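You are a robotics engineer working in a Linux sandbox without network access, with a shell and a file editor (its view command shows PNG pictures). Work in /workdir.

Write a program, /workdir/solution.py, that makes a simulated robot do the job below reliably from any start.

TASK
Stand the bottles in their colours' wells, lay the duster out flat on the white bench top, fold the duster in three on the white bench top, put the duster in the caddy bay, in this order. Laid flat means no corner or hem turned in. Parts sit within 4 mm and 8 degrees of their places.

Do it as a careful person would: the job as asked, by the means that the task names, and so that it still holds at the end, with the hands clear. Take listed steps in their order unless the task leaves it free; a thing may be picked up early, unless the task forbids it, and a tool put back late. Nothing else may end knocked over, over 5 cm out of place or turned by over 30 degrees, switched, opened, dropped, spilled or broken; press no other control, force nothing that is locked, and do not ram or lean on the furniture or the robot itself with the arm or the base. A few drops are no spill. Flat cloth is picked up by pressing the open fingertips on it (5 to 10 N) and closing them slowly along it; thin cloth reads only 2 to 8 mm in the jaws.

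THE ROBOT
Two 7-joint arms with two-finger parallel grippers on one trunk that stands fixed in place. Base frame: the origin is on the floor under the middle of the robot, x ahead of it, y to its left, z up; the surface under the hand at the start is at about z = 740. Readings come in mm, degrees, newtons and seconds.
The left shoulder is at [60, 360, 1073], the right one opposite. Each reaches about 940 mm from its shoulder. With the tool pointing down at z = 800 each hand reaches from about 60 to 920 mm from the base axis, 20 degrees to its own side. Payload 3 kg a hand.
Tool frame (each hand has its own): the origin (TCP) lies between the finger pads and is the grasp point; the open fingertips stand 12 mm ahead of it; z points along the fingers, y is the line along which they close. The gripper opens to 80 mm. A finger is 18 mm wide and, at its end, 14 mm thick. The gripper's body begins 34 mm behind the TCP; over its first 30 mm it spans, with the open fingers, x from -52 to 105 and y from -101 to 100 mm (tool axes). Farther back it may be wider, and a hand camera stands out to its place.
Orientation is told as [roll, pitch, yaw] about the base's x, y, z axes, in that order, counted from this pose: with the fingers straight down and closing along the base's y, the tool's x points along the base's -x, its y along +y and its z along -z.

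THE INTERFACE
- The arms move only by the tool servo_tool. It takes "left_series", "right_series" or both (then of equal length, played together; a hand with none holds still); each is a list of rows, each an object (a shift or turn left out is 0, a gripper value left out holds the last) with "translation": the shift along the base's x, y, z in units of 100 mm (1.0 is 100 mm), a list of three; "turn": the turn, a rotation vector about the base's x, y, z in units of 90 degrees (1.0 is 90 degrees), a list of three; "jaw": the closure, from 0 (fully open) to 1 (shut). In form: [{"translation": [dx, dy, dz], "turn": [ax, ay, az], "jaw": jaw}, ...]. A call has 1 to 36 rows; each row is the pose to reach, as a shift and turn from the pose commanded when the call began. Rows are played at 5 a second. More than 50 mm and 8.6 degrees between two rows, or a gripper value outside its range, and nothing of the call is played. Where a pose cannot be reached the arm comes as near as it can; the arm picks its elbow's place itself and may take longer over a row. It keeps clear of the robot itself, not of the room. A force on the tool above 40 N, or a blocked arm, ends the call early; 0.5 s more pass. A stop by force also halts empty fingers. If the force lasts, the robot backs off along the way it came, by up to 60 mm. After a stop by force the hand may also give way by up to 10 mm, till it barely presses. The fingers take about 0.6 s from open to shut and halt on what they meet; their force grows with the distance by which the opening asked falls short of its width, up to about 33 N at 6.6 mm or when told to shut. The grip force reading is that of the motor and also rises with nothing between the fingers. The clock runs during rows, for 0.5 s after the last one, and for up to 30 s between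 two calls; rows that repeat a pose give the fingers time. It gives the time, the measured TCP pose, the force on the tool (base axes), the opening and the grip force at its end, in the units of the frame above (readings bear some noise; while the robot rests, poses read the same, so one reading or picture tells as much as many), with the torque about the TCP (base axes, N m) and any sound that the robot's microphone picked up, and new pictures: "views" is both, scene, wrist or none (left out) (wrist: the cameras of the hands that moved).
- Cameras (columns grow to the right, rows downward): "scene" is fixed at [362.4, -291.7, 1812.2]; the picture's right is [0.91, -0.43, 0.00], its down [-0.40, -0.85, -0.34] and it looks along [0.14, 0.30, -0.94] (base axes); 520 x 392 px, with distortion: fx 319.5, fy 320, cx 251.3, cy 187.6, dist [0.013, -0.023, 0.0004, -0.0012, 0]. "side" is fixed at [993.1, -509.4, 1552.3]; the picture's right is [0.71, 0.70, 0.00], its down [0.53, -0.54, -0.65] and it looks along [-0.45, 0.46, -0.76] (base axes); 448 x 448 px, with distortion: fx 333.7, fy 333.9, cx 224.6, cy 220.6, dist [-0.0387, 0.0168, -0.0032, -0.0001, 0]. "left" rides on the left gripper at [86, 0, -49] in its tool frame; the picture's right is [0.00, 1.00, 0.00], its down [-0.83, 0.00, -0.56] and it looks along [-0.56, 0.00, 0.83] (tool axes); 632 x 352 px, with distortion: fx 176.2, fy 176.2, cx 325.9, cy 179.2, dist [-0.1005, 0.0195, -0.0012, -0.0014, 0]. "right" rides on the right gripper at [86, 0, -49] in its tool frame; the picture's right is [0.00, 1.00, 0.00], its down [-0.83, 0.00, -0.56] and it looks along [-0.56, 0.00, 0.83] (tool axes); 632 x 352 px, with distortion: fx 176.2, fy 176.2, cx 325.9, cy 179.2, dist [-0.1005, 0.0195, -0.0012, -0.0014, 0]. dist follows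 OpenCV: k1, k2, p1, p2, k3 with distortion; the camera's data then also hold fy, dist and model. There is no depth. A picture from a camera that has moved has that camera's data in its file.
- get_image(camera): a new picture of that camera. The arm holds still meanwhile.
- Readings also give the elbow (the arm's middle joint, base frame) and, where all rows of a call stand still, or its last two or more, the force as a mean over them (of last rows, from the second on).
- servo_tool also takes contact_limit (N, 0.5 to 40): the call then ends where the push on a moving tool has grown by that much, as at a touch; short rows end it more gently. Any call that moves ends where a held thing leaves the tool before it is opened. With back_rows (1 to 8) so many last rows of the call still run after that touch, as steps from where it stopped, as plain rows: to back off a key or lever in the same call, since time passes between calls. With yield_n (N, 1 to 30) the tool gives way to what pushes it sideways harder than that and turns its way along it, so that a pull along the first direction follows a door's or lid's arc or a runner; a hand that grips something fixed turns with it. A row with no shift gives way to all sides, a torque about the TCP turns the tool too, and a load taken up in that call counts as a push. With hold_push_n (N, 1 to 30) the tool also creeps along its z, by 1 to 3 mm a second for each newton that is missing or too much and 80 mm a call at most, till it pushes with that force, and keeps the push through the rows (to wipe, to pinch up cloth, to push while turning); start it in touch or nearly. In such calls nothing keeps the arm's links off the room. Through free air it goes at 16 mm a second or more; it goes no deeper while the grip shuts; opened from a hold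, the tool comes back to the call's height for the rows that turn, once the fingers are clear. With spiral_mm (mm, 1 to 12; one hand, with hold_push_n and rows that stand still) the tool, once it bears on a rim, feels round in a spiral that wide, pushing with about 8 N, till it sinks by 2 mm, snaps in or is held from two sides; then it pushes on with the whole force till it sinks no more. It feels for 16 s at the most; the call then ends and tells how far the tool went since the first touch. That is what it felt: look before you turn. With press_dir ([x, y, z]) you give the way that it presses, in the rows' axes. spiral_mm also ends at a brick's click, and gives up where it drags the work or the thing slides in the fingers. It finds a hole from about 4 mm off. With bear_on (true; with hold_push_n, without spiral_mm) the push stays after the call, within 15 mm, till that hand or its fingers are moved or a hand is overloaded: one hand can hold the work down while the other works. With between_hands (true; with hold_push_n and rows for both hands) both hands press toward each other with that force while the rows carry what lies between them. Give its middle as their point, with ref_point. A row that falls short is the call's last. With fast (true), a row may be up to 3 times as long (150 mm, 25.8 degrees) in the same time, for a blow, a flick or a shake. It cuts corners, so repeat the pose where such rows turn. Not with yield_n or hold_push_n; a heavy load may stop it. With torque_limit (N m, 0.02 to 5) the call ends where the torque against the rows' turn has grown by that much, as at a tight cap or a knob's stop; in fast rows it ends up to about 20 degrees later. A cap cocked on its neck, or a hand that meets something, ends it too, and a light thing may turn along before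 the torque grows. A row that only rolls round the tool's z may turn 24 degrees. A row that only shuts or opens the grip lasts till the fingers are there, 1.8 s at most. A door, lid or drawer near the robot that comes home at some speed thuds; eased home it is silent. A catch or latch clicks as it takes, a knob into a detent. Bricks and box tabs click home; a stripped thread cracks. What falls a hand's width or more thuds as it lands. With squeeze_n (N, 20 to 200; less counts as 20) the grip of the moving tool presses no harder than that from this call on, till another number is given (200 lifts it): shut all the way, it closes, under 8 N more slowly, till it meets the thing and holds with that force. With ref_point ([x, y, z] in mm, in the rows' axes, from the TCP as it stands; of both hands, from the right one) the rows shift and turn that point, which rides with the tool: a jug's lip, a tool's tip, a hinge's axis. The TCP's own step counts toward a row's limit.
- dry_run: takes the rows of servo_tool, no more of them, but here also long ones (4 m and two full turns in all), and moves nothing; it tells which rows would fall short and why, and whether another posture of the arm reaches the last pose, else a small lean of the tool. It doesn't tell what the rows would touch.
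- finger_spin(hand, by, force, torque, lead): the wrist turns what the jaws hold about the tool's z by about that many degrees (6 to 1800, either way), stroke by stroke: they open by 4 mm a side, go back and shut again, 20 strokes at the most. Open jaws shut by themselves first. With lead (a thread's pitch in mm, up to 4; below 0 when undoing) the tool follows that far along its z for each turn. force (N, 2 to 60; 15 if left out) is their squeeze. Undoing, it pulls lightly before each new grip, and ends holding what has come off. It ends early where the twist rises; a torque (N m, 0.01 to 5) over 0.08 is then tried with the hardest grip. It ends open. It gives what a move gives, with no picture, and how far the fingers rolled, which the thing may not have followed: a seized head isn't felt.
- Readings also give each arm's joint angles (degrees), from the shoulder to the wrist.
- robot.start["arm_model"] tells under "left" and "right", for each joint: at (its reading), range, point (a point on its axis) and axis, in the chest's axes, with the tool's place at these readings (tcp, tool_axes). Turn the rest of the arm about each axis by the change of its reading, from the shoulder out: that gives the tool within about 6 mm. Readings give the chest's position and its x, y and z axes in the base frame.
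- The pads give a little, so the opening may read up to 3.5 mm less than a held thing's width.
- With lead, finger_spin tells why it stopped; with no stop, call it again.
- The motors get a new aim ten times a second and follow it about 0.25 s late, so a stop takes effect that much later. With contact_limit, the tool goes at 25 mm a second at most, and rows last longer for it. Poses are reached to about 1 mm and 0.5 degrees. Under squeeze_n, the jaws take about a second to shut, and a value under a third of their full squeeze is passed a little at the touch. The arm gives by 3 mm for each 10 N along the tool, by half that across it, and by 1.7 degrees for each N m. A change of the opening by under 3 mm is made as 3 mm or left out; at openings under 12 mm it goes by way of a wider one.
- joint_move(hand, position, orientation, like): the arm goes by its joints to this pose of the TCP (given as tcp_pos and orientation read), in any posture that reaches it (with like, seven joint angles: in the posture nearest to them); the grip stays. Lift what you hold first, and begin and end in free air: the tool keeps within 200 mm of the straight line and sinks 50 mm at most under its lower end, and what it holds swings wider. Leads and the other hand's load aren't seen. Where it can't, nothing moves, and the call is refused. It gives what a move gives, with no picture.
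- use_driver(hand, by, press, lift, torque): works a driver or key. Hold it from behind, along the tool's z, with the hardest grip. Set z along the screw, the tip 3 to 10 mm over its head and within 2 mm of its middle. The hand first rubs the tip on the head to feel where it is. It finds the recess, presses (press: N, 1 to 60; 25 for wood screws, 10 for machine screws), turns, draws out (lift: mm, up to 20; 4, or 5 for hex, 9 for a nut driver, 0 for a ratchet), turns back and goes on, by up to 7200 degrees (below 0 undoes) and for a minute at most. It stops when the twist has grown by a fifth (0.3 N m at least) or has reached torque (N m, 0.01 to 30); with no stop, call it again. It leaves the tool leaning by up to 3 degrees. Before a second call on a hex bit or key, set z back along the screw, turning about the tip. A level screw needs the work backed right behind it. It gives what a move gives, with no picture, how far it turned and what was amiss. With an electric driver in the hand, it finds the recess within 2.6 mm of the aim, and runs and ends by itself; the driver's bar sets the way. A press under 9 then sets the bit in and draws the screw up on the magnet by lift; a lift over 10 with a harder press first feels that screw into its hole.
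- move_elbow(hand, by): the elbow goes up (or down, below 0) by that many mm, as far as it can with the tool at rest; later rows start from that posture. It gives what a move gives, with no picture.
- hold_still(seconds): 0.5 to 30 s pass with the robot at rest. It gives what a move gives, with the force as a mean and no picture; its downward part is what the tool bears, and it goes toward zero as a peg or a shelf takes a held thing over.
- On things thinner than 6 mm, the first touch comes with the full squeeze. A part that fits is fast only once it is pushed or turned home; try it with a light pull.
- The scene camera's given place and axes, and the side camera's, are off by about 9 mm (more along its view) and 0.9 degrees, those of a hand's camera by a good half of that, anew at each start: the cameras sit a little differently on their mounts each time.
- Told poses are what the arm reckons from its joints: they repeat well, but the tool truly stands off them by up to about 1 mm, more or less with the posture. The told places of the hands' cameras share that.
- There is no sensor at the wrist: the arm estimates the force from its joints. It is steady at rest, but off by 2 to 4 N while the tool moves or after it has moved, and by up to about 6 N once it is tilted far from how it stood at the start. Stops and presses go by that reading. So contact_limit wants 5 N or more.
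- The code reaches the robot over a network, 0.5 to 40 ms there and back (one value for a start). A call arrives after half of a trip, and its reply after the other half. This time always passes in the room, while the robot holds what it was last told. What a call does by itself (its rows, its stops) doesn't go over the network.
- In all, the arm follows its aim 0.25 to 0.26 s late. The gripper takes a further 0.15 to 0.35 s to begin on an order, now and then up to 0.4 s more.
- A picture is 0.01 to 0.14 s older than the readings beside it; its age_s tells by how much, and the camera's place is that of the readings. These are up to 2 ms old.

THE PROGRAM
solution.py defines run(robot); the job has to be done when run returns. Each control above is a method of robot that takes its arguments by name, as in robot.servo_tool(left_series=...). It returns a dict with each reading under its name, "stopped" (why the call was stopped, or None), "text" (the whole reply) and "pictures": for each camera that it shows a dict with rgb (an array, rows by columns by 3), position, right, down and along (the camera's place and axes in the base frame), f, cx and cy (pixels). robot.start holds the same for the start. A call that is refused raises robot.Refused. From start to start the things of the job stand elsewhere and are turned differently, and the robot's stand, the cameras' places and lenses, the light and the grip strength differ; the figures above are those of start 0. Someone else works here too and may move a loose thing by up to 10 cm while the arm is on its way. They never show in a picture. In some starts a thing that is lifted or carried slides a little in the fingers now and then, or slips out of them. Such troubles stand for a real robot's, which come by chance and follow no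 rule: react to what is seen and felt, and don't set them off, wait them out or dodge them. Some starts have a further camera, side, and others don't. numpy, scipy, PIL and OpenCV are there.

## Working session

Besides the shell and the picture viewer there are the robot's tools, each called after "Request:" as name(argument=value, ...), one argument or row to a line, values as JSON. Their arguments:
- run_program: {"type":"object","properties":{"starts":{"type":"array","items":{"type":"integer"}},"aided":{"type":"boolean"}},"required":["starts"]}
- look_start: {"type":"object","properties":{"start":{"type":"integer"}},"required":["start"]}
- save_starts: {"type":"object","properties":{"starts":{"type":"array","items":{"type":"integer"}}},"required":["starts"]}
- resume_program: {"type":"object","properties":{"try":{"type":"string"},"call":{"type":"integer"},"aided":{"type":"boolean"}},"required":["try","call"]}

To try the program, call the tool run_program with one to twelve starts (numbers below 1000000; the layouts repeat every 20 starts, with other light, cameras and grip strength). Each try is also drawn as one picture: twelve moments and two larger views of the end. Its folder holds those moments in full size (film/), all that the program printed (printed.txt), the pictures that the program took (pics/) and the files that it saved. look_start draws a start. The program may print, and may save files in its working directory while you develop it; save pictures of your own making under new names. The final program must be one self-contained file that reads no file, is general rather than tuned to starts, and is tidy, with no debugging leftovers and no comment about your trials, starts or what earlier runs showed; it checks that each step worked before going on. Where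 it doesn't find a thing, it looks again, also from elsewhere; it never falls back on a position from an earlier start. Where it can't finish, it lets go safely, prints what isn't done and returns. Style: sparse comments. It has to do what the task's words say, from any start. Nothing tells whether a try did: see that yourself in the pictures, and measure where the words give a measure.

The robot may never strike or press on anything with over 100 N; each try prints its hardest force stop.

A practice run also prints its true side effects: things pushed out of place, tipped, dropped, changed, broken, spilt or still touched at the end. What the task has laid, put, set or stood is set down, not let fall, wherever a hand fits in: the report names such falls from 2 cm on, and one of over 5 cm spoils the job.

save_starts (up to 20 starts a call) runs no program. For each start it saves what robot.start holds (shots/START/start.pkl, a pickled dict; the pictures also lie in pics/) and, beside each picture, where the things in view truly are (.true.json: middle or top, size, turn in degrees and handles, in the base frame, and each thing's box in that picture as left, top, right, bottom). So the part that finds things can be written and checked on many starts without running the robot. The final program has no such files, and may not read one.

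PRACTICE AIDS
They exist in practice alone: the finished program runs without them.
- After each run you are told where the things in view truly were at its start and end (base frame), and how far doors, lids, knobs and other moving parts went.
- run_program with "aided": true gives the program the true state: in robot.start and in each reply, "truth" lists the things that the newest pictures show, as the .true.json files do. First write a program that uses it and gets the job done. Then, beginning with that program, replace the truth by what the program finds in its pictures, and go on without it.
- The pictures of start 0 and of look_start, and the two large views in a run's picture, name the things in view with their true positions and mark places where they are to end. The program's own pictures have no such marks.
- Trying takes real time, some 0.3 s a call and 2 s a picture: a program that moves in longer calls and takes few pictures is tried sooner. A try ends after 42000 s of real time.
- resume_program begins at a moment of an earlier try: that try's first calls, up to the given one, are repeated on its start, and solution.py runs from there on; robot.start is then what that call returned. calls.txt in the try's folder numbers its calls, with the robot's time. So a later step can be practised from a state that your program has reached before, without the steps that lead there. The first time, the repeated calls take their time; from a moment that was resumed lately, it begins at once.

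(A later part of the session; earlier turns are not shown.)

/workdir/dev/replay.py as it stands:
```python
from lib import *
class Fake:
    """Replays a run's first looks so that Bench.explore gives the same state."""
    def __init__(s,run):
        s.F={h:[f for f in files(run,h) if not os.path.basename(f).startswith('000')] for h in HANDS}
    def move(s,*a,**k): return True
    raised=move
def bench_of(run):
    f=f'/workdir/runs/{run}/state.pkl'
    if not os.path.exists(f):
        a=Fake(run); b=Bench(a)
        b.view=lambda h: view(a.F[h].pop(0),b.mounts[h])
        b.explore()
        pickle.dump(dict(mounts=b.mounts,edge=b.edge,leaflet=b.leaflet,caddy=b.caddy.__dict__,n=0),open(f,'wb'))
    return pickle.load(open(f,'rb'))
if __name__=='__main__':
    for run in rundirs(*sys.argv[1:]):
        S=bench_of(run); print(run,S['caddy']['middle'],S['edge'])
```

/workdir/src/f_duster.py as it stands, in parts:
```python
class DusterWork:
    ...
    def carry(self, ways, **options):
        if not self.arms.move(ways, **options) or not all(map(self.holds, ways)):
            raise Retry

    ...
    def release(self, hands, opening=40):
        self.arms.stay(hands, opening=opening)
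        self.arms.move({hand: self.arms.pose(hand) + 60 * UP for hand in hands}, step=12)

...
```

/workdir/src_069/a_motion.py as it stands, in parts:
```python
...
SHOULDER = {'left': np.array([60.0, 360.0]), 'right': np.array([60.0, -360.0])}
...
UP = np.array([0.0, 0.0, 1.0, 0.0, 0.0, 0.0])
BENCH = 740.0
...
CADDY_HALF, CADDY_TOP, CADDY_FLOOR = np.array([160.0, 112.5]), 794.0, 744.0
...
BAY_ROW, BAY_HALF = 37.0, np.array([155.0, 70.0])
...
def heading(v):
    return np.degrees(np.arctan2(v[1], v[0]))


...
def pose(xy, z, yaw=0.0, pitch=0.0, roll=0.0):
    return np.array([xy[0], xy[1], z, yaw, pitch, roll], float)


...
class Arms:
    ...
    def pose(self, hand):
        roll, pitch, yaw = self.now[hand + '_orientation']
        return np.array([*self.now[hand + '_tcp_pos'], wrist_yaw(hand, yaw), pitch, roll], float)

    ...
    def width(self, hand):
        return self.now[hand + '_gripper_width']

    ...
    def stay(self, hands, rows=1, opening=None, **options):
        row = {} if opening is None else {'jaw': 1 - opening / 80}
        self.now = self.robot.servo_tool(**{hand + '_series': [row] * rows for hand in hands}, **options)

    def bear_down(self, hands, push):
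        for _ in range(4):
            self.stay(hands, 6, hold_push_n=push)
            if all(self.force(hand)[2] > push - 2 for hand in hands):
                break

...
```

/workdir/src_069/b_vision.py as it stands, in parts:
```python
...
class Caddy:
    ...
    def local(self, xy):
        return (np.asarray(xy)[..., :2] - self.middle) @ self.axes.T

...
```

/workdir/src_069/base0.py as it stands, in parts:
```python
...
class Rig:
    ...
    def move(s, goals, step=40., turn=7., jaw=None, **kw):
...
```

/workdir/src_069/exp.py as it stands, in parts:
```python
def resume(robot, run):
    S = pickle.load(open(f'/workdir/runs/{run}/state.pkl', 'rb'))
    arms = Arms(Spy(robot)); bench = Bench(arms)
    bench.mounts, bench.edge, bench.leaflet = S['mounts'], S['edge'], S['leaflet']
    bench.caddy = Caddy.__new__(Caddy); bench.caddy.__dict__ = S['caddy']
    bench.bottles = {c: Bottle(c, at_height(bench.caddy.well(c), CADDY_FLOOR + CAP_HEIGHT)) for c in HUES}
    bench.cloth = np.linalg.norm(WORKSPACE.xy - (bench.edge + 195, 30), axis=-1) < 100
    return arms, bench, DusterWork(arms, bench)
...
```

View /tmp/o2.png

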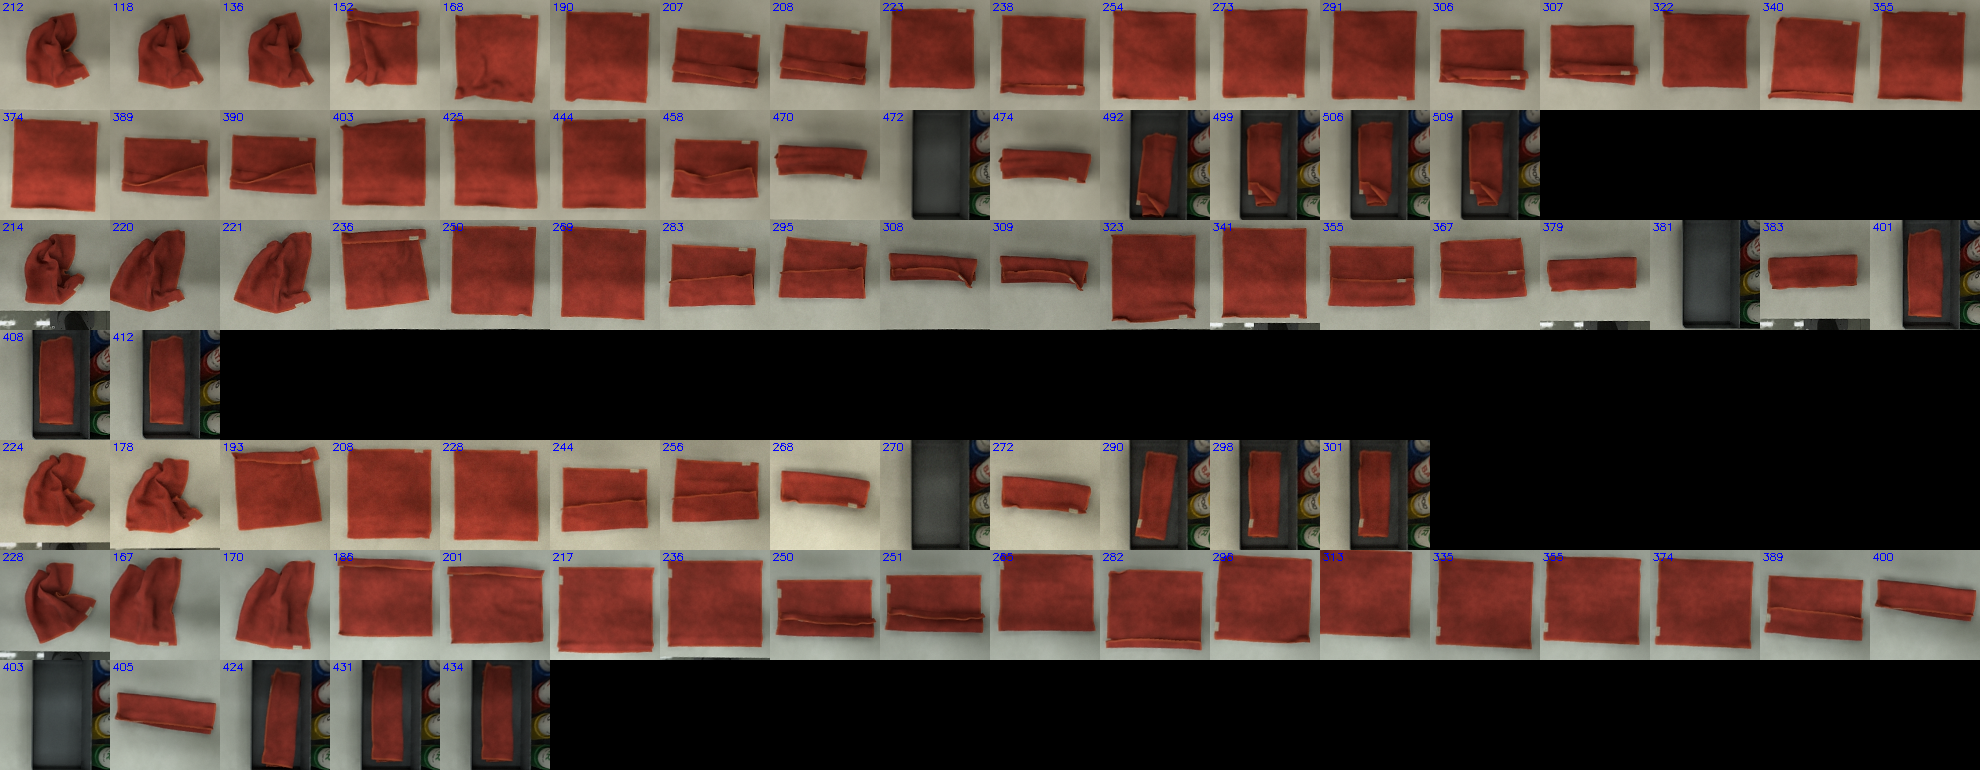

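View /tmp/o.png

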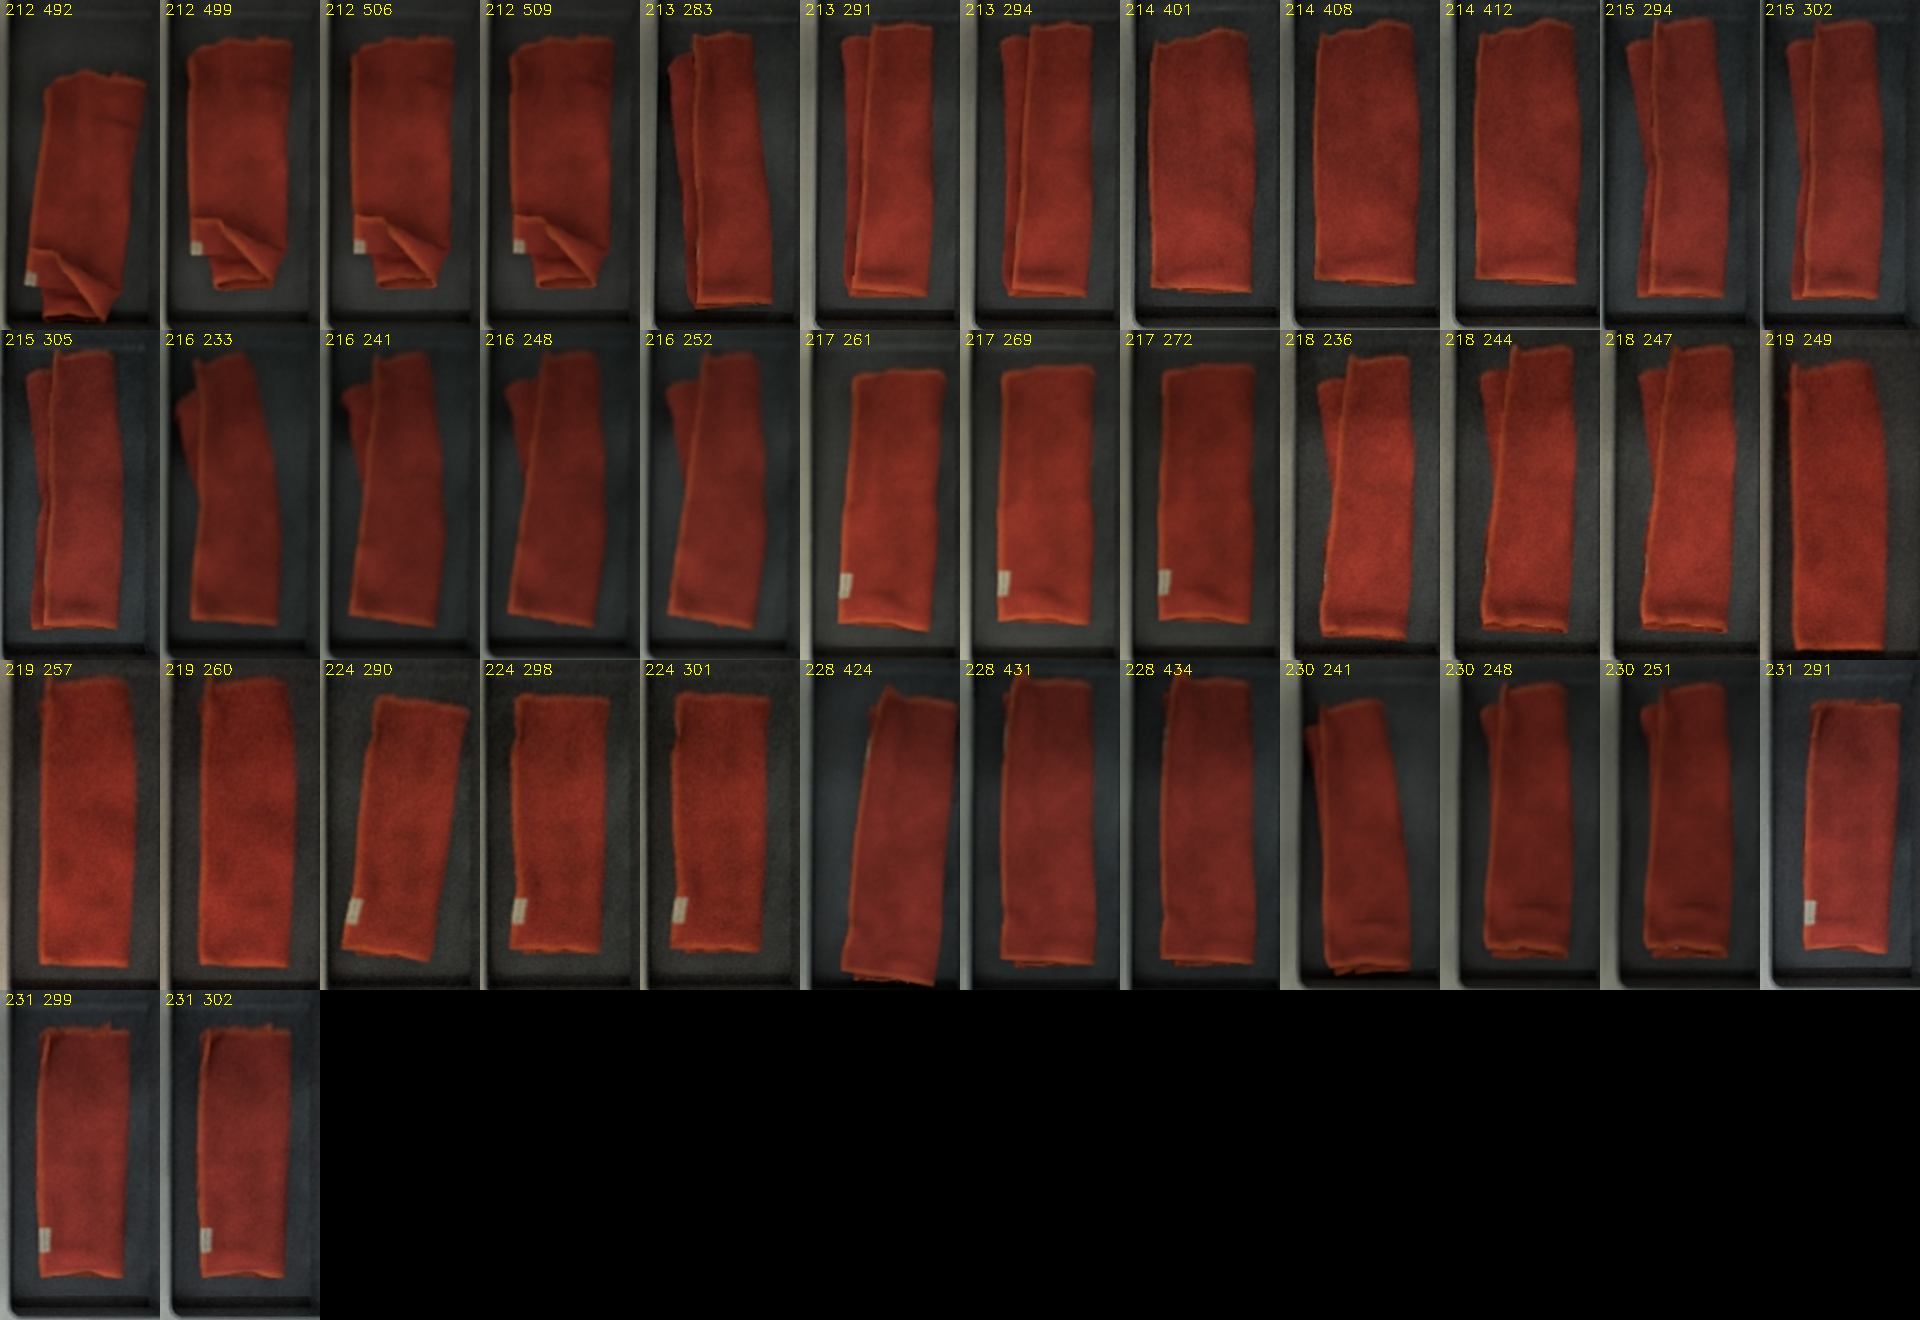

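```bash
cd /workdir; cat src/a_motion.py src/debug.py src/run_fold.py src/run_w.py build.sh; ls runs/069_start212 runs/069_start212/film
```

```text
"""Stands the bottles in their wells, lays the duster flat, folds it in three and puts it in the caddy bay.

A pose is (x, y, z, yaw, pitch, roll) of a tool point in the base frame, in mm and degrees.
"""
import contextlib
import itertools
from collections import namedtuple

import cv2
import numpy as np
from scipy import ndimage
from scipy.optimize import least_squares
from scipy.sparse.csgraph import dijkstra
from scipy.spatial.transform import Rotation

HANDS = ('left', 'right')
OTHER = {'left': 'right', 'right': 'left'}
SHOULDER = {'left': np.array([60.0, 360.0]), 'right': np.array([60.0, -360.0])}
MIDDLE_YAW = {'left': -50.0, 'right': 75.0}
PARK = {'left': [430, 460, 1080, 0, 0, 0], 'right': [430, -440, 1080, 0, 0, 0]}
POSTURE = [0, -30, 0, 145, 0, 65, 0]
PADS = np.array([[1.0, -44.8, 1.1], [1.0, 44.8, 1.1]])
HAND_OUTLINE = np.array([(x, side * y) for x, y in ((-52, 25), (-32, 100), (32, 100), (105, 30)) for side in (-1, 1)])
UP = np.array([0.0, 0.0, 1.0, 0.0, 0.0, 0.0])
BENCH = 740.0
HOVER_Z, TRAVEL_Z = BENCH + 188, BENCH + 340

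HUES = {'red': 4, 'yellow': 45, 'green': 132, 'blue': 221}
SATURATIONS = {'red': 0.68, 'yellow': 0.78, 'green': 0.46, 'blue': 0.6}
# Bottle sections: bottom height and radius, top height and radius, whether coloured.
BOTTLE = ((0.5, 22.4, 48, 22.6, 1), (48, 23.0, 98, 23.0, 0), (98, 22.6, 104, 22.6, 1), (104, 22.6, 118, 11.5, 1),
          (118, 11.0, 127, 11.0, 1), (126.8, 13.7, 143, 13.7, 0), (143, 6.0, 156, 6.0, 0))
BOTTLE_RADIUS, CAP_HEIGHT = 23.0, 131.0
STANDING, LEVEL, LYING = (20, 20, 0, 0, 0), (20, 20, 0, 20, 0), (30, 30, 20, 40, 30)
CADDY_HALF, CADDY_TOP, CADDY_FLOOR = np.array([160.0, 112.5]), 794.0, 744.0
WELL_RADIUS, WELL_PITCH, WELL_ROW = 31.5, 77.3, -73.5
BAY_ROW, BAY_HALF = 37.0, np.array([155.0, 70.0])
DUSTER_LENGTH, DUSTER_WIDTH, PINCH = 270.0, 243.0, 30.0

# A pinch beside a corner: how far along the side, how much cloth lies under the outer finger, and the opening.
Bite = namedtuple('Bite', 'run inset opening')
# A grip on a fallen bottle: the hand's pose and opening, how far from the foot, and the bottle's width there.
Hold = namedtuple('Hold', 'pose opening height width')


class Failed(Exception):
    """A step that cannot be finished."""


class Retry(Exception):
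    """A move did not go as planned: let go, look again and start the step anew."""


def unit(v):
    return np.asarray(v, float) / max(np.linalg.norm(v), 1e-9)


def heading(v):
    return np.degrees(np.arctan2(v[1], v[0]))


def toward(degrees):
    return np.array([np.cos(np.radians(degrees)), np.sin(np.radians(degrees))])


def across(v):
    return np.array([-v[1], v[0]])


def at_height(xy, z):
    xy = np.asarray(xy, float)
    return np.concatenate([xy[..., :2], np.full(xy.shape[:-1] + (1,), z)], -1)


def pose(xy, z, yaw=0.0, pitch=0.0, roll=0.0):
    return np.array([xy[0], xy[1], z, yaw, pitch, roll], float)


def tool_axes(p):
    return Rotation.from_euler('ZYX', p[3:], degrees=True).as_matrix() @ np.diag([-1.0, 1.0, -1.0])


def under_hand(p):
    return p[:2] + np.linspace(HAND_OUTLINE[:, None], HAND_OUTLINE, 5).reshape(-1, 2) @ tool_axes(p)[:2, :2].T


def wrist_yaw(hand, yaw):
    return (yaw - MIDDLE_YAW[hand] + 180) % 360 - 180 + MIDDLE_YAW[hand]


def easy_pitches(hand, pitches, *places):
    """Those pitches of the hand at which the arm is neither cramped nor stretched at any of these places."""
    radii = [np.linalg.norm(xy[:2] - SHOULDER[hand]) for xy in places]
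    return [pitch for pitch in pitches if all(283 < radius + 3.5 * pitch < 790 for radius in radii)]


def nearest_hands(xy):
    return sorted(HANDS, key=lambda hand: np.linalg.norm(xy[:2] - SHOULDER[hand]))


class Arms:
    """Moves the hands through poses and keeps the latest readings."""

    def __init__(self, robot):
        self.robot, self.now = robot, robot.start

    def pose(self, hand):
        roll, pitch, yaw = self.now[hand + '_orientation']
        return np.array([*self.now[hand + '_tcp_pos'], wrist_yaw(hand, yaw), pitch, roll], float)

    def raised(self, hand, z):
        p = self.pose(hand)
        return pose(p, z, *p[3:])

    def width(self, hand):
        return self.now[hand + '_gripper_width']

    def force(self, hand):
        return np.array(self.now[hand + '_contact_force'], float)

    def series(self, hand, poses, opening=None):
        start = self.pose(hand)
        jaw = {} if opening is None else {'jaw': 1 - opening / 80}
        rows, turn = [], np.zeros(3)
        for p in poses:
            short = Rotation.from_matrix(tool_axes(p) @ tool_axes(start).T).as_rotvec(degrees=True)
            turn = min((short, short - 360 * unit(short)), key=lambda way: np.linalg.norm(way - turn))
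            rows.append({'translation': ((p[:3] - start[:3]) / 100).tolist(), 'turn': (turn / 90).tolist(), **jaw})
        return rows

    def subdivide(self, ways, step, turn):
        """Rows (row, hand, pose) that take the hands through their waypoints together."""
        marks = np.array([[self.pose(hand), *np.atleast_2d(way)] for hand, way in ways.items()]).swapaxes(0, 1)
        rows = []
        for a, b, limit in zip(marks, marks[1:], np.broadcast_to(step, len(marks) - 1)):
            shift, swing = np.linalg.norm((b - a).reshape(-1, 2, 3), axis=2).max(0)
            rows += list(np.linspace(a, b, 1 + int(np.ceil(max(shift / limit, swing / turn, 0.1))))[1:])
        return np.array(rows)

    def reaches(self, ways):
        rows = self.subdivide(ways, 250, 45)
        series = {hand + '_series': self.series(hand, rows[:, k]) for k, hand in enumerate(ways)}
        try:
            return not any('short' in key for key in self.robot.dry_run(**series))
        except self.robot.Refused:
            return False

    def move(self, ways, step=45.0, turn=7.5, opening=None, rest=0, views='none', **options):
        """Plays the waypoints of one or both hands; tells whether they got to the end."""
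        rows = self.subdivide(ways, step, turn)
        rows = np.concatenate([rows] + [rows[-1:]] * rest)
        while len(rows):
            small_turn = np.abs(rows[:36, :, 3:] - rows[0, :, 3:]).sum(2).max(1) < 160
            part, rows = np.split(rows, [int(np.cumprod(small_turn).sum())])
            series = {hand + '_series': self.series(hand, part[:, k], opening) for k, hand in enumerate(ways)}
            self.now = self.robot.servo_tool(**series, views='none' if len(rows) else views, **options)
            missed = max(np.linalg.norm(self.pose(hand)[:3] - part[-1, k, :3]) for k, hand in enumerate(ways))
            if self.now['stopped'] or missed > (4.5 if any('out of reach' in key for key in self.now) else 15):
                return False
        return True

    def stay(self, hands, rows=1, opening=None, **options):
        row = {} if opening is None else {'jaw': 1 - opening / 80}
        self.now = self.robot.servo_tool(**{hand + '_series': [row] * rows for hand in hands}, **options)

    def bear_down(self, hands, push):
        for _ in range(4):
            self.stay(hands, 6, hold_push_n=push)
            if all(self.force(hand)[2] > push - 2 for hand in hands):
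                break

    def twist(self, hand):
        return abs(self.now[hand + '_joint angles'][2])

    def park(self, *hands):
        """Takes the hands out of the way, and the arms back to an upright posture."""
        def away(hand):
            return np.abs(self.pose(hand) - PARK[hand]).max() > 10

        def eased(hand):
            here = self.pose(hand)
            outward = here[:2] - SHOULDER[hand]
            shift = np.clip(500 - np.linalg.norm(outward), -100, 100) * unit(outward)
            return [pose(here[:2] + shift, z, here[3]) for z in (max(here[2], HOVER_Z), 1030)]

        ways = {hand: [self.raised(hand, max(self.pose(hand)[2], 1030)), PARK[hand]] for hand in hands if away(hand)}
        if ways and not self.move(ways):
            self.move({hand: eased(hand) for hand in ways})
        for hand in hands:
            if self.pose(hand)[2] > BENCH + 130 and (away(hand) or self.twist(hand) > 35):
                with contextlib.suppress(self.robot.Refused):
                    self.now = self.robot.joint_move(hand=hand, position=PARK[hand][:3], orientation=[0, 0, 0], like=POSTURE)

    def ready(self, hand):
        self.park(OTHER[hand], *[hand] * (self.twist(hand) > 50))


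import time, pickle, traceback, sys
np.set_printoptions(precision=1, suppress=True, linewidth=190)
LOG = open('log.txt', 'w')
def log(*a): print(*a, file=LOG, flush=True)
def fmt(x):
    if isinstance(x, Bottle): return f'<{x.colour} {x.cap} ax{(x.axis*57.3)[:2]} q={x.quality:.2f}>'
    if isinstance(x, np.ndarray): return str(x).replace('\n', '') if x.size < 40 else f'arr{x.shape}'
    if isinstance(x, (list, tuple)): return '[' + ','.join(fmt(y) for y in x[:9]) + ']'
    if isinstance(x, dict): return '{' + ','.join(f'{k}:{fmt(v)}' for k, v in x.items()) + '}'
    if isinstance(x, (float, np.floating)): return f'{x:.2f}'
    if isinstance(x, View): return 'V%s' % getattr(x, 'n', '')
    if hasattr(x, 'dbg'): return x.dbg()
    return str(x)[:40]
DEPTH = [0]; G = {}
def trace(cls, name, pre=True):
    f = getattr(cls, name) if cls else globals()[name]
    def w(*a, **k):
        args = fmt(a[1:] if cls else a)
        if pre: log('  ' * DEPTH[0] + f'{name}{args}')
        DEPTH[0] += 1
        try: r = f(*a, **k)
        except (Retry, Failed) as e:
            if not hasattr(e, 'seen'):
                e.seen = 1; tb = traceback.extract_tb(e.__traceback__)[-1]; m = f'!! {type(e).__name__} {e} in {tb.name}:{tb.lineno} call {G["n"]}'; log(m); print(f'!{tb.name}@{G["n"]}', end=' ')
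            raise
        finally: DEPTH[0] -= 1
        if r is not None or not pre: log('  ' * DEPTH[0] + f'{name}{"" if pre else args} -> {fmt(r)}')
        return r
    if cls: setattr(cls, name, w)
    else: globals()[name] = w
class Spy:
    def __init__(s, robot): s.r = robot; s.start = robot.start; s.Refused = robot.Refused; G['n'] = G.get('n0', 0); G['spy'] = s; s.T = {}
    def __getattr__(s, name):
        def call(**k):
            r = getattr(s.r, name)(**k); G['n'] += 1
            if name == 'dry_run': log('  ' * DEPTH[0] + f'#{G["n"]} dry', {a: str(b)[:200] for a, b in r.items() if 'short' in a}); return r
            t = '  ' * DEPTH[0] + f'#{G["n"]} t={r.get("time")} '
            for h in HANDS:
                if h + '_series' in k: t += f'{h[0]}{len(k[h+"_series"])} {np.array(r[h+"_tcp_pos"])}{np.array(r[h+"_orientation"])[::-1].round()} F{np.array(r[h+"_contact_force"]).round()} w={r[h+"_gripper_width"]} q3={r[h+"_joint angles"][2]:.0f} '
            extra = {a: str(b)[:150] for a, b in r.items() if a not in s.start and a not in ('text', 'stopped', 'truth', 'pictures') and 'mean' not in a and 'allow' not in a and 'stop' not in a}
            log(t, (r['stopped'] or '')[:110], extra or '')
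            if r['stopped'] and 'left the tool' in r['stopped']: print(f'SLIP@{G["n"]}', end=' ')
            if r.get('pictures'):
                for th in r.get('truth', []):
                    key = th.get('own_corners') or [th.get('centre'), th.get('tilt')]
                    if s.T.get(th['name'], (None,))[0] != key and 'centre' in th: log('  ' * DEPTH[0] + '   TRUE', th['name'], th['centre'], th.get('tilt', ''), th.get('own_corners', ''), th.get('lies_open', ''), th.get('top_z', ''))
                    s.T[th['name']] = (key, th)
            return r
        return call
_view = Bench.view
def view(self, hand):
    v = _view(self, hand); v.n = f'{G["n"]}{hand[0]}'
    pickle.dump(({**v.picture, 'rgb': cv2.imencode('.png', v.picture['rgb'][..., ::-1])[1]}, v.hand_pose, self.arms.width(hand), self.mounts[hand], {k: t[1] for k, t in G['spy'].T.items()}), open(f'v{G["n"]:03d}{hand[0]}.pkl', 'wb'))
    return v
Bench.view = view
def save_state(bench, name='state.pkl'):
    pickle.dump(dict(mounts=bench.mounts, edge=bench.edge, leaflet=bench.leaflet, caddy=bench.caddy.__dict__, n=G['n']), open(name, 'wb'))
for n in ('advance', 'pick', 'carry', 'in_hand', 'set_down', 'insert', 'stand_up', 'let_go', 'relay', 'make_room', 'lay_at', 'can_swing'): trace(BottleWork, n)
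for n in ('survey', 'route', 'free_spot'): trace(Bench, n)
for n in ('fit_well', 'find_bottle', 'find_leaflet', 'find_edge', 'fit_mount'): trace(None, n, False)
trace(Caddy, 'follow')
def _dbg(s): return f'<D mid{s.middle} {s.length:.0f}x{s.width:.0f} ax{heading(s.long_axis):.0f} open={s.openness():.3f} nc={len(s.corners)} hem={s.hem.mean():.2f}>'
Duster.dbg = _dbg
for n in [n for n, f in vars(DusterWork).items() if callable(f) and n not in ('__init__', 'carry', 'spot', 'run', 'holds', 'has_room', 'press', 'release', 'grips', 'abreast', 'hoist', 'thirds', 'can_take', 'plan_fold', 'in_place')]: trace(DusterWork, n)
_look = DusterWork.look
def look(self, *a, **k):
    d = _look(self, *a, **k); t = G['spy'].T.get('duster', (0, {}))[1]
    print(f'L{G["n"]} {d.length:.0f}x{d.width:.0f} o={d.openness():.2f}/{t.get("lies_open")} c{len(d.corners)} k{sum(map(len, d.creases()))} b{len(d.blunt_corners())} z{t.get("top_z", 740) - 740:.0f}', end='; ')
    G.setdefault('looks', []).append((G['n'], d.middle)); pickle.dump(G['looks'], open('looks.pkl', 'wb'))
    return d
DusterWork.look = look
def _say(name, f):
    g = getattr(DusterWork, name)
    def w(self, *a, **k):
        print(f(*a), end=' '); return g(self, *a, **k)
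    setattr(DusterWork, name, w)
_say('drag', lambda *a: 'DRAG'); _say('smooth', lambda *a: 'SMOOTH'); _say('fold', lambda *a: 'FOLD'); _say('hang_out', lambda *a: 'HANG'); _say('stow', lambda *a: 'STOW')
_say('take', lambda g, i: '<%.0f>' % heading(-across(g['left'][2] - g['right'][2])))
_say('spread', lambda *a: 'FLIP' if a[-1] else 'SAME')
_flap = Duster.flap
def flap(self, d):
    r = _flap(self, d); print(f'flap {r:.0f}', end=' '); return r
Duster.flap = flap
_init = Duster.__init__
def init(self, views, near, caddy, z=BENCH + 3):
    _init(self, views, near, caddy, z)
    if z > BENCH + 5:
        t = G['spy'].T.get('duster', (0, {'centre': [0, 0]}))[1]
        print('BAY', (caddy.local(self.middle) - (0, BAY_ROW)).round(), (caddy.local(t['centre']) - (0, BAY_ROW)).round(), f'{self.length:.0f}x{self.width:.0f} a{heading(self.long_axis):.0f}', t.get('lies_open'), end='; ')
Duster.__init__ = init
def run(robot):
    import json, io
    t0 = time.time(); P = json.load(open('/workdir/dev/par.json'))
    arms = Arms(Spy(robot)); bench = Bench(arms); res = []
    rng = np.random.default_rng(int(robot.start['pictures']['left']['rgb'].sum()))
    names = [n for _ in range(P['rounds']) for n in rng.permutation(list(P['folds']))]
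    with contextlib.redirect_stdout(open('story.txt', 'w')):
        try:
            bench.explore(); save_state(bench)
            BottleWork(arms, bench).run()
            save_state(bench); work = DusterWork(arms, bench)
            work.near = WORKSPACE.xy[bench.cloth].mean(0)
            for name in names:
                n = G['n']; work.lay_flat(); work.FOLD = P['folds'][name]; n = G['n'] - n
                before = G['spy'].T['duster'][1]
                try: work.fold(0, 0)
                except Retry: work.let_go(); continue
                d = work.look()
                res.append(dict(name=name, call=G['n'], cost=n, depth=work.depth, flap=d.flap((1, 0)), ok=work.folded_to(2), width=d.width, before=before, after=G['spy'].T['duster'][1]))
                pickle.dump(res, open('res.pkl', 'wb')); print()
        except (Failed, Retry) as e: res.append(dict(name=f'FAILED {e}', flap=0, cost=0))
    print(*(f'{r["name"]}{r["flap"]:.0f}({r["cost"]})' for r in res), 'real', round(time.time() - t0))


def run(robot):
    import json
    P = json.load(open('/workdir/dev/par.json'))
    here = np.array(robot.start['right_joint angles'])
    run = P['runs'][P['k'] % len(P['runs'])]; P['k'] += 1; json.dump(P, open('/workdir/dev/par.json', 'w'))
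    arms, bench, d = resume(robot, run); caddy, hand = bench.caddy, 'right'
    d.span, d.depth, d.near = 270, 243, caddy.place((0, BAY_ROW))
    def tell():
        Duster(d.bench.look_into_caddy(), d.near, caddy, CADDY_FLOOR + 10); t = G['spy'].T['duster'][1]
        print([[*(caddy.local(np.array(k)) - (0, BAY_ROW)).astype(int).tolist(), int(k[2] - 744)] for k in t['own_corners']], t['top_z'] - 744)
    tell()
    yaw = heading(-caddy.axes[1])
    lean = np.clip((np.linalg.norm(caddy.place((-120, BAY_ROW)) - SHOULDER[hand]) - 303) / 3.6, -13, 0)
    way = [pose(caddy.place((x, BAY_ROW + y)), CADDY_FLOOR + 12 + z, yaw, pitch, lean) for x, y, z, pitch in P['way']]
    arms.move({hand: [way[0] + 200 * UP, way[0] + 40 * UP]}, opening=P['open'])
    print(arms.move({hand: way}, step=P['step'], contact_limit=10, views='wrist')); bench.view(hand)
    arms.move({hand: arms.pose(hand) + 60 * UP}, step=12)
    tell()
#!/bin/bash
cd /workdir; cat src/[a-z]_*.py > solution.py
for f in "$@"; do cat src/$f.py >> solution.py; done
python -m pyflakes solution.py 2>/dev/null | head; python -c "import ast;ast.parse(open('solution.py').read())"; wc -l solution.py
runs/069_start212:
calls.txt
film
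film.png
pics
printed.txt
solution.py

runs/069_start212/film:
00_0s.png
01_42s.png
02_94s.png
03_143s.png
04_200s.png
05_283s.png
06_354s.png
07_500s.png
08_700s.png
09_867s.png
10_1017s.png
11_1185s.png
```

```bash
cd /workdir; sed -n 405,440p runs/069_start212/calls.txt | tr '\n' ';'; ls runs/069_start212/pics | grep png | tail -16 | tr '\n' ' '; cd dev; python replay.py 69; cat par.json; cat t72.py
```

```text
405 1047.1 s servo_tool;406 1047.2 s dry_run;407 1051.2 s servo_tool;408 1053.1 s servo_tool;409 1054.8 s servo_tool;410 1060.4 s servo_tool;411 1061.3 s servo_tool;412 1065.6 s servo_tool;413 1067.2 s servo_tool;414 1070.2 s servo_tool;415 1074.3 s servo_tool;416 1076.5 s servo_tool;417 1077.3 s servo_tool;418 1080.9 s servo_tool;419 1082.8 s servo_tool;420 1086.9 s servo_tool;421 1090.1 s servo_tool;422 1092.5 s servo_tool;423 1094.2 s servo_tool;424 1095.5 s servo_tool;425 1096.4 s servo_tool;426 1104.2 s servo_tool;427 1111.9 s servo_tool;428 1113.6 s servo_tool;429 1120.8 s servo_tool;430 1121.9 s servo_tool;431 1123.4 s servo_tool;432 1124.7 s servo_tool;433 1131.1 s servo_tool;434 1131.8 s servo_tool;435 1133.3 s servo_tool;436 1134.7 s servo_tool;437 1138.2 s servo_tool;438 1140.1 s servo_tool;439 1144.7 s servo_tool;440 1147.0 s servo_tool;448_right.png 458_right.png 460_left.png 460_right.png 470_right.png 472_right.png 473_right.png 474_right.png 492_right.png 493_right.png 499_right.png 500_right.png 506_right.png 507_right.png 509_right.png 510_right.png 069_start212 [ 525.84 -449.41] 316.0
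069_start213 [ 425.23 -400.67] 220.0
069_start214 [ 524.84 -300.41] 316.0
069_start215 [ 474.79 -350.21] 268.0
069_start216 [ 525.67 -400.23] 320.0
069_start217 [ 525.19 -349.96] 316.0
069_start218 [ 424.88 -400.09] 224.0
069_start219 [ 475.35 -400.34] 268.0
069_start224 [ 574.24 -400.86] 364.0
069_start228 [ 624.93 -400.14] 420.0
069_start230 [ 524.7  -449.75] 320.0
069_start231 [ 424.94 -299.46] 212.0
{"k": 3, "runs": ["060_start211", "060_start208", "059_start162"], "way": "[(120,330,0),(120,span+5,0),(end+28,60,lean),(end,32,lean)]"}from lib import *
from t40 import caddy_of
from replay import bench_of
R=[]
for run in sum((rundirs(n) for n in sys.argv[1:]),[]):
    S=bench_of(run); V=[view(f,S['mounts']['right']) for f in files(run,'right')[-2:]]; c=caddy_of(run)
    d=Duster(V,c.place((0,BAY_ROW)),c,CADDY_FLOOR+10); h=cv2.convexHull(d.polygon)
    dent=max(cv2.pointPolygonTest(h,(float(x),float(y)),True) for x,y in d.outline)
    R.append((d.area/cv2.contourArea(h),f'{run[-3:]} {d.length:.0f}x{d.width:.0f} o{d.openness():.2f} f{d.area/d.length/d.width:.2f} s{d.area/cv2.contourArea(h):.3f} d{dent:.0f}'))
print(' | '.join(r[1] for r in sorted(R)))
```

```bash
cd /workdir; cat > src/run_t.py <<'EOF'


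def run(robot):
    for cam in ('right', 'scene'):
        r = robot.get_image(camera=cam)
        for t in r['truth']:
            if t['name'] == 'duster': print(cam, t)
    print(robot.start['right_tcp_pos'], robot.start['right_gripper_width'])
EOF
./build.sh run_t
```

```text
1659 solution.py
```

Request:
resume_program(
  try="069_start212",
  call=422,
  aided=true,
)

```text
start 212: the program ran to its end; ended at 1093 s after 2 calls; force stops 0; side effects: hk duster is still touched; picture: runs/070_start212/film.png
truly, at the start (base frame, mm): glass cleaner bottle middle [539.0, 233.0, 818.0], turned 73.0 degrees; bath cleaner bottle middle [606.0, 44.0, 818.0], turned 46.0 degrees; wood polish bottle middle [375.0, 305.0, 818.0], turned 122.0 degrees; air freshener bottle middle [736.0, 241.0, 818.0], turned -145.0 degrees; duster middle [506.0, -7.0, 756.0], its own corners [[508.0, 12.0, 742.0], [612.0, -66.0, 745.0], [427.0, -116.0, 742.0], [422.0, 40.0, 751.0]], 44% lying open; white bench top top [695.0, -150.0, 740.0], turned -90.0 degrees; caddy bay top [525.0, -413.0, 744.0], turned -90.0 degrees; caddy leaflet middle [911.0, -226.0, 873.0], turned -88.0 degrees; caddy middle [525.0, -450.0, 767.0], turned -90.0 degrees
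truly, at the end (base frame, mm): glass cleaner bottle middle [640.0, -525.0, 822.0], turned 74.0 degrees; bath cleaner bottle middle [564.0, -524.0, 822.0], turned 46.0 degrees; wood polish bottle middle [486.0, -523.0, 822.0], turned 119.0 degrees; air freshener bottle middle [409.0, -523.0, 822.0], turned -147.0 degrees; duster middle [500.0, 4.0, 753.0], its own corners [[505.0, 130.0, 771.0], [506.0, -98.0, 761.0], [450.0, -109.0, 767.0], [458.0, 119.0, 766.0]], 32% lying open; white bench top top [695.0, -150.0, 740.0], turned -90.0 degrees; caddy bay top [525.0, -412.0, 744.0], turned -90.0 degrees; caddy middle [525.0, -450.0, 767.0], turned -90.0 degrees; caddy leaflet middle [911.0, -226.0, 873.0], turned -88.0 degrees
right {'name': 'duster', 'centre': [500.0, 4.0, 753.0], 'corners': [[542.0, 123.0, 751.0], [459.0, 119.0, 766.0], [450.0, -109.0, 768.0], [529.0, -124.0, 757.0]], 'top_z': 778.0, 'own_corners': [[505.0, 130.0, 771.0], [506.0, -98.0, 761.0], [450.0, -109.0, 768.0], [459.0, 119.0, 766.0]], 'lies_open': 0.32}
scene {'name': 'duster', 'centre': [500.0, 4.0, 753.0], 'corners': [[542.0, 123.0, 751.0], [459.0, 119.0, 766.0], [450.0, -109.0, 767.0], [529.0, -124.0, 757.0]], 'top_z': 778.0, 'own_corners': [[505.0, 130.0, 771.0], [506.0, -98.0, 761.0], [450.0, -109.0, 767.0], [459.0, 119.0, 766.0]], 'lies_open': 0.32}
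[488.2, -104.8, 766.9] 49.6
```

```bash
cd /workdir; cat > src/run_t.py <<'EOF'


def run(robot):
    arms, bench, d = resume(robot, '069_start212'); caddy, hand = bench.caddy, 'right'
    d.span, d.depth = 243, 270
    def tell(tag, cam='right'):
        r = arms.robot.get_image(camera=cam); t = [t for t in r['truth'] if t['name'] == 'duster'][0]
        print(tag, arms.width(hand), [[*(caddy.local(np.array(k)) - (0, BAY_ROW)).astype(int).tolist(), int(k[2] - 744)] for k in t['own_corners'] + [t['centre'], arms.pose(hand)[:3]]])
        arms.robot.get_image(camera='left')
    place = arms.pose(hand)
    arms.bear_down([hand], 8); print(arms.pose(hand))
    arms.stay([hand], opening=0, squeeze_n=40)
    d.carry({hand: arms.pose(hand) + 12 * UP}, step=6)
    yaw, start, end = heading(-caddy.axes[1]), 52 + d.span / 4, 30 - d.span / 2
    lean = np.clip((np.linalg.norm(caddy.place((end, BAY_ROW)) - SHOULDER[hand]) - 303) / 3.6, -13, 0)
    way = [pose(caddy.place((x, BAY_ROW + 6)), BENCH + z, yaw, 0, roll)
           for x, z, roll in ((start, 330, 0), (start, d.span + 6, 0), (end + 28, 60, lean), (end, 32, lean))]
    d.carry({hand: [pose((498, 0), BENCH + 330, place[3]), way[0]]}, step=(15, 10), rest=12)
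    arms.move({'left': pose(caddy.place((0, 370)), 900, 0, 0, -50)})
    tell('hang')
    d.carry({hand: way[1:3]}, step=12); tell('60')
    d.carry({hand: way[3:]}, step=12); tell('32')
    d.release([hand]); tell('rel')
    pat = [pose(caddy.place((end + x, BAY_ROW + y)), CADDY_FLOOR + z, yaw, 0, lean)
           for x, y, z in ((11, -6, 52), (-3, 20, 47), (-10, 32, 34), (-11, 33, 20))]
    arms.stay([hand], opening=0)
    arms.move({hand: pat}, step=4, contact_limit=10, rest=1)
    d.release([hand], 0); tell('pat')
EOF
./build.sh debug exp run_t
```

```text
1784 solution.py
```

Request:
resume_program(
  try="069_start212",
  call=422,
  aided=true,
)

```text
start 212: the program ran to its end; ended at 1137 s after 25 calls; force stops 0; side effects: none; picture: runs/071_start212/film.png
truly, at the start (base frame, mm): glass cleaner bottle middle [539.0, 233.0, 818.0], turned 73.0 degrees; bath cleaner bottle middle [606.0, 44.0, 818.0], turned 46.0 degrees; wood polish bottle middle [375.0, 305.0, 818.0], turned 122.0 degrees; air freshener bottle middle [736.0, 241.0, 818.0], turned -145.0 degrees; duster middle [506.0, -7.0, 756.0], its own corners [[508.0, 12.0, 742.0], [612.0, -66.0, 745.0], [427.0, -116.0, 742.0], [422.0, 40.0, 751.0]], 44% lying open; white bench top top [695.0, -150.0, 740.0], turned -90.0 degrees; caddy bay top [525.0, -413.0, 744.0], turned -90.0 degrees; caddy leaflet middle [911.0, -226.0, 873.0], turned -88.0 degrees; caddy middle [525.0, -450.0, 767.0], turned -90.0 degrees
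truly, at the end (base frame, mm): glass cleaner bottle middle [640.0, -525.0, 822.0], turned 74.0 degrees; bath cleaner bottle middle [564.0, -524.0, 822.0], turned 46.0 degrees; wood polish bottle middle [486.0, -523.0, 822.0], turned 119.0 degrees; air freshener bottle middle [409.0, -523.0, 822.0], turned -147.0 degrees; duster middle [496.0, -419.0, 755.0], its own corners [[619.0, -442.0, 755.0], [393.0, -436.0, 768.0], [380.0, -367.0, 770.0], [616.0, -376.0, 746.0]], 34% lying open; white bench top top [695.0, -150.0, 740.0], turned -90.0 degrees; caddy bay top [525.0, -412.0, 744.0], turned -90.0 degrees; caddy middle [525.0, -450.0, 767.0], turned -90.0 degrees; caddy leaflet middle [911.0, -226.0, 873.0], turned -88.0 degrees
[ 488.3 -104.2  757.6   -2.8   -0.4    0.2]
hang 4.8 [[147, -39, 90], [112, -15, 324], [119, 40, 342], [129, 29, 102], [115, -10, 216], [112, 6, 326]]
60 4.8 [[122, -35, 17], [-64, -16, 55], [-59, 40, 72], [111, 29, 2], [6, -10, 20], [-63, 5, 55]]
32 4.8 [[117, -34, 17], [-93, -17, 28], [-89, 39, 45], [111, 29, 2], [-5, -9, 13], [-91, 6, 28]]
rel 39.8 [[93, -28, 11], [-132, -25, 25], [-146, 40, 30], [89, 37, 2], [-30, -6, 12], [-91, 6, 87]]
pat 0.0 [[93, -28, 11], [-132, -24, 24], [-146, 44, 26], [89, 37, 2], [-30, -6, 11], [-102, 32, 79]]
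```

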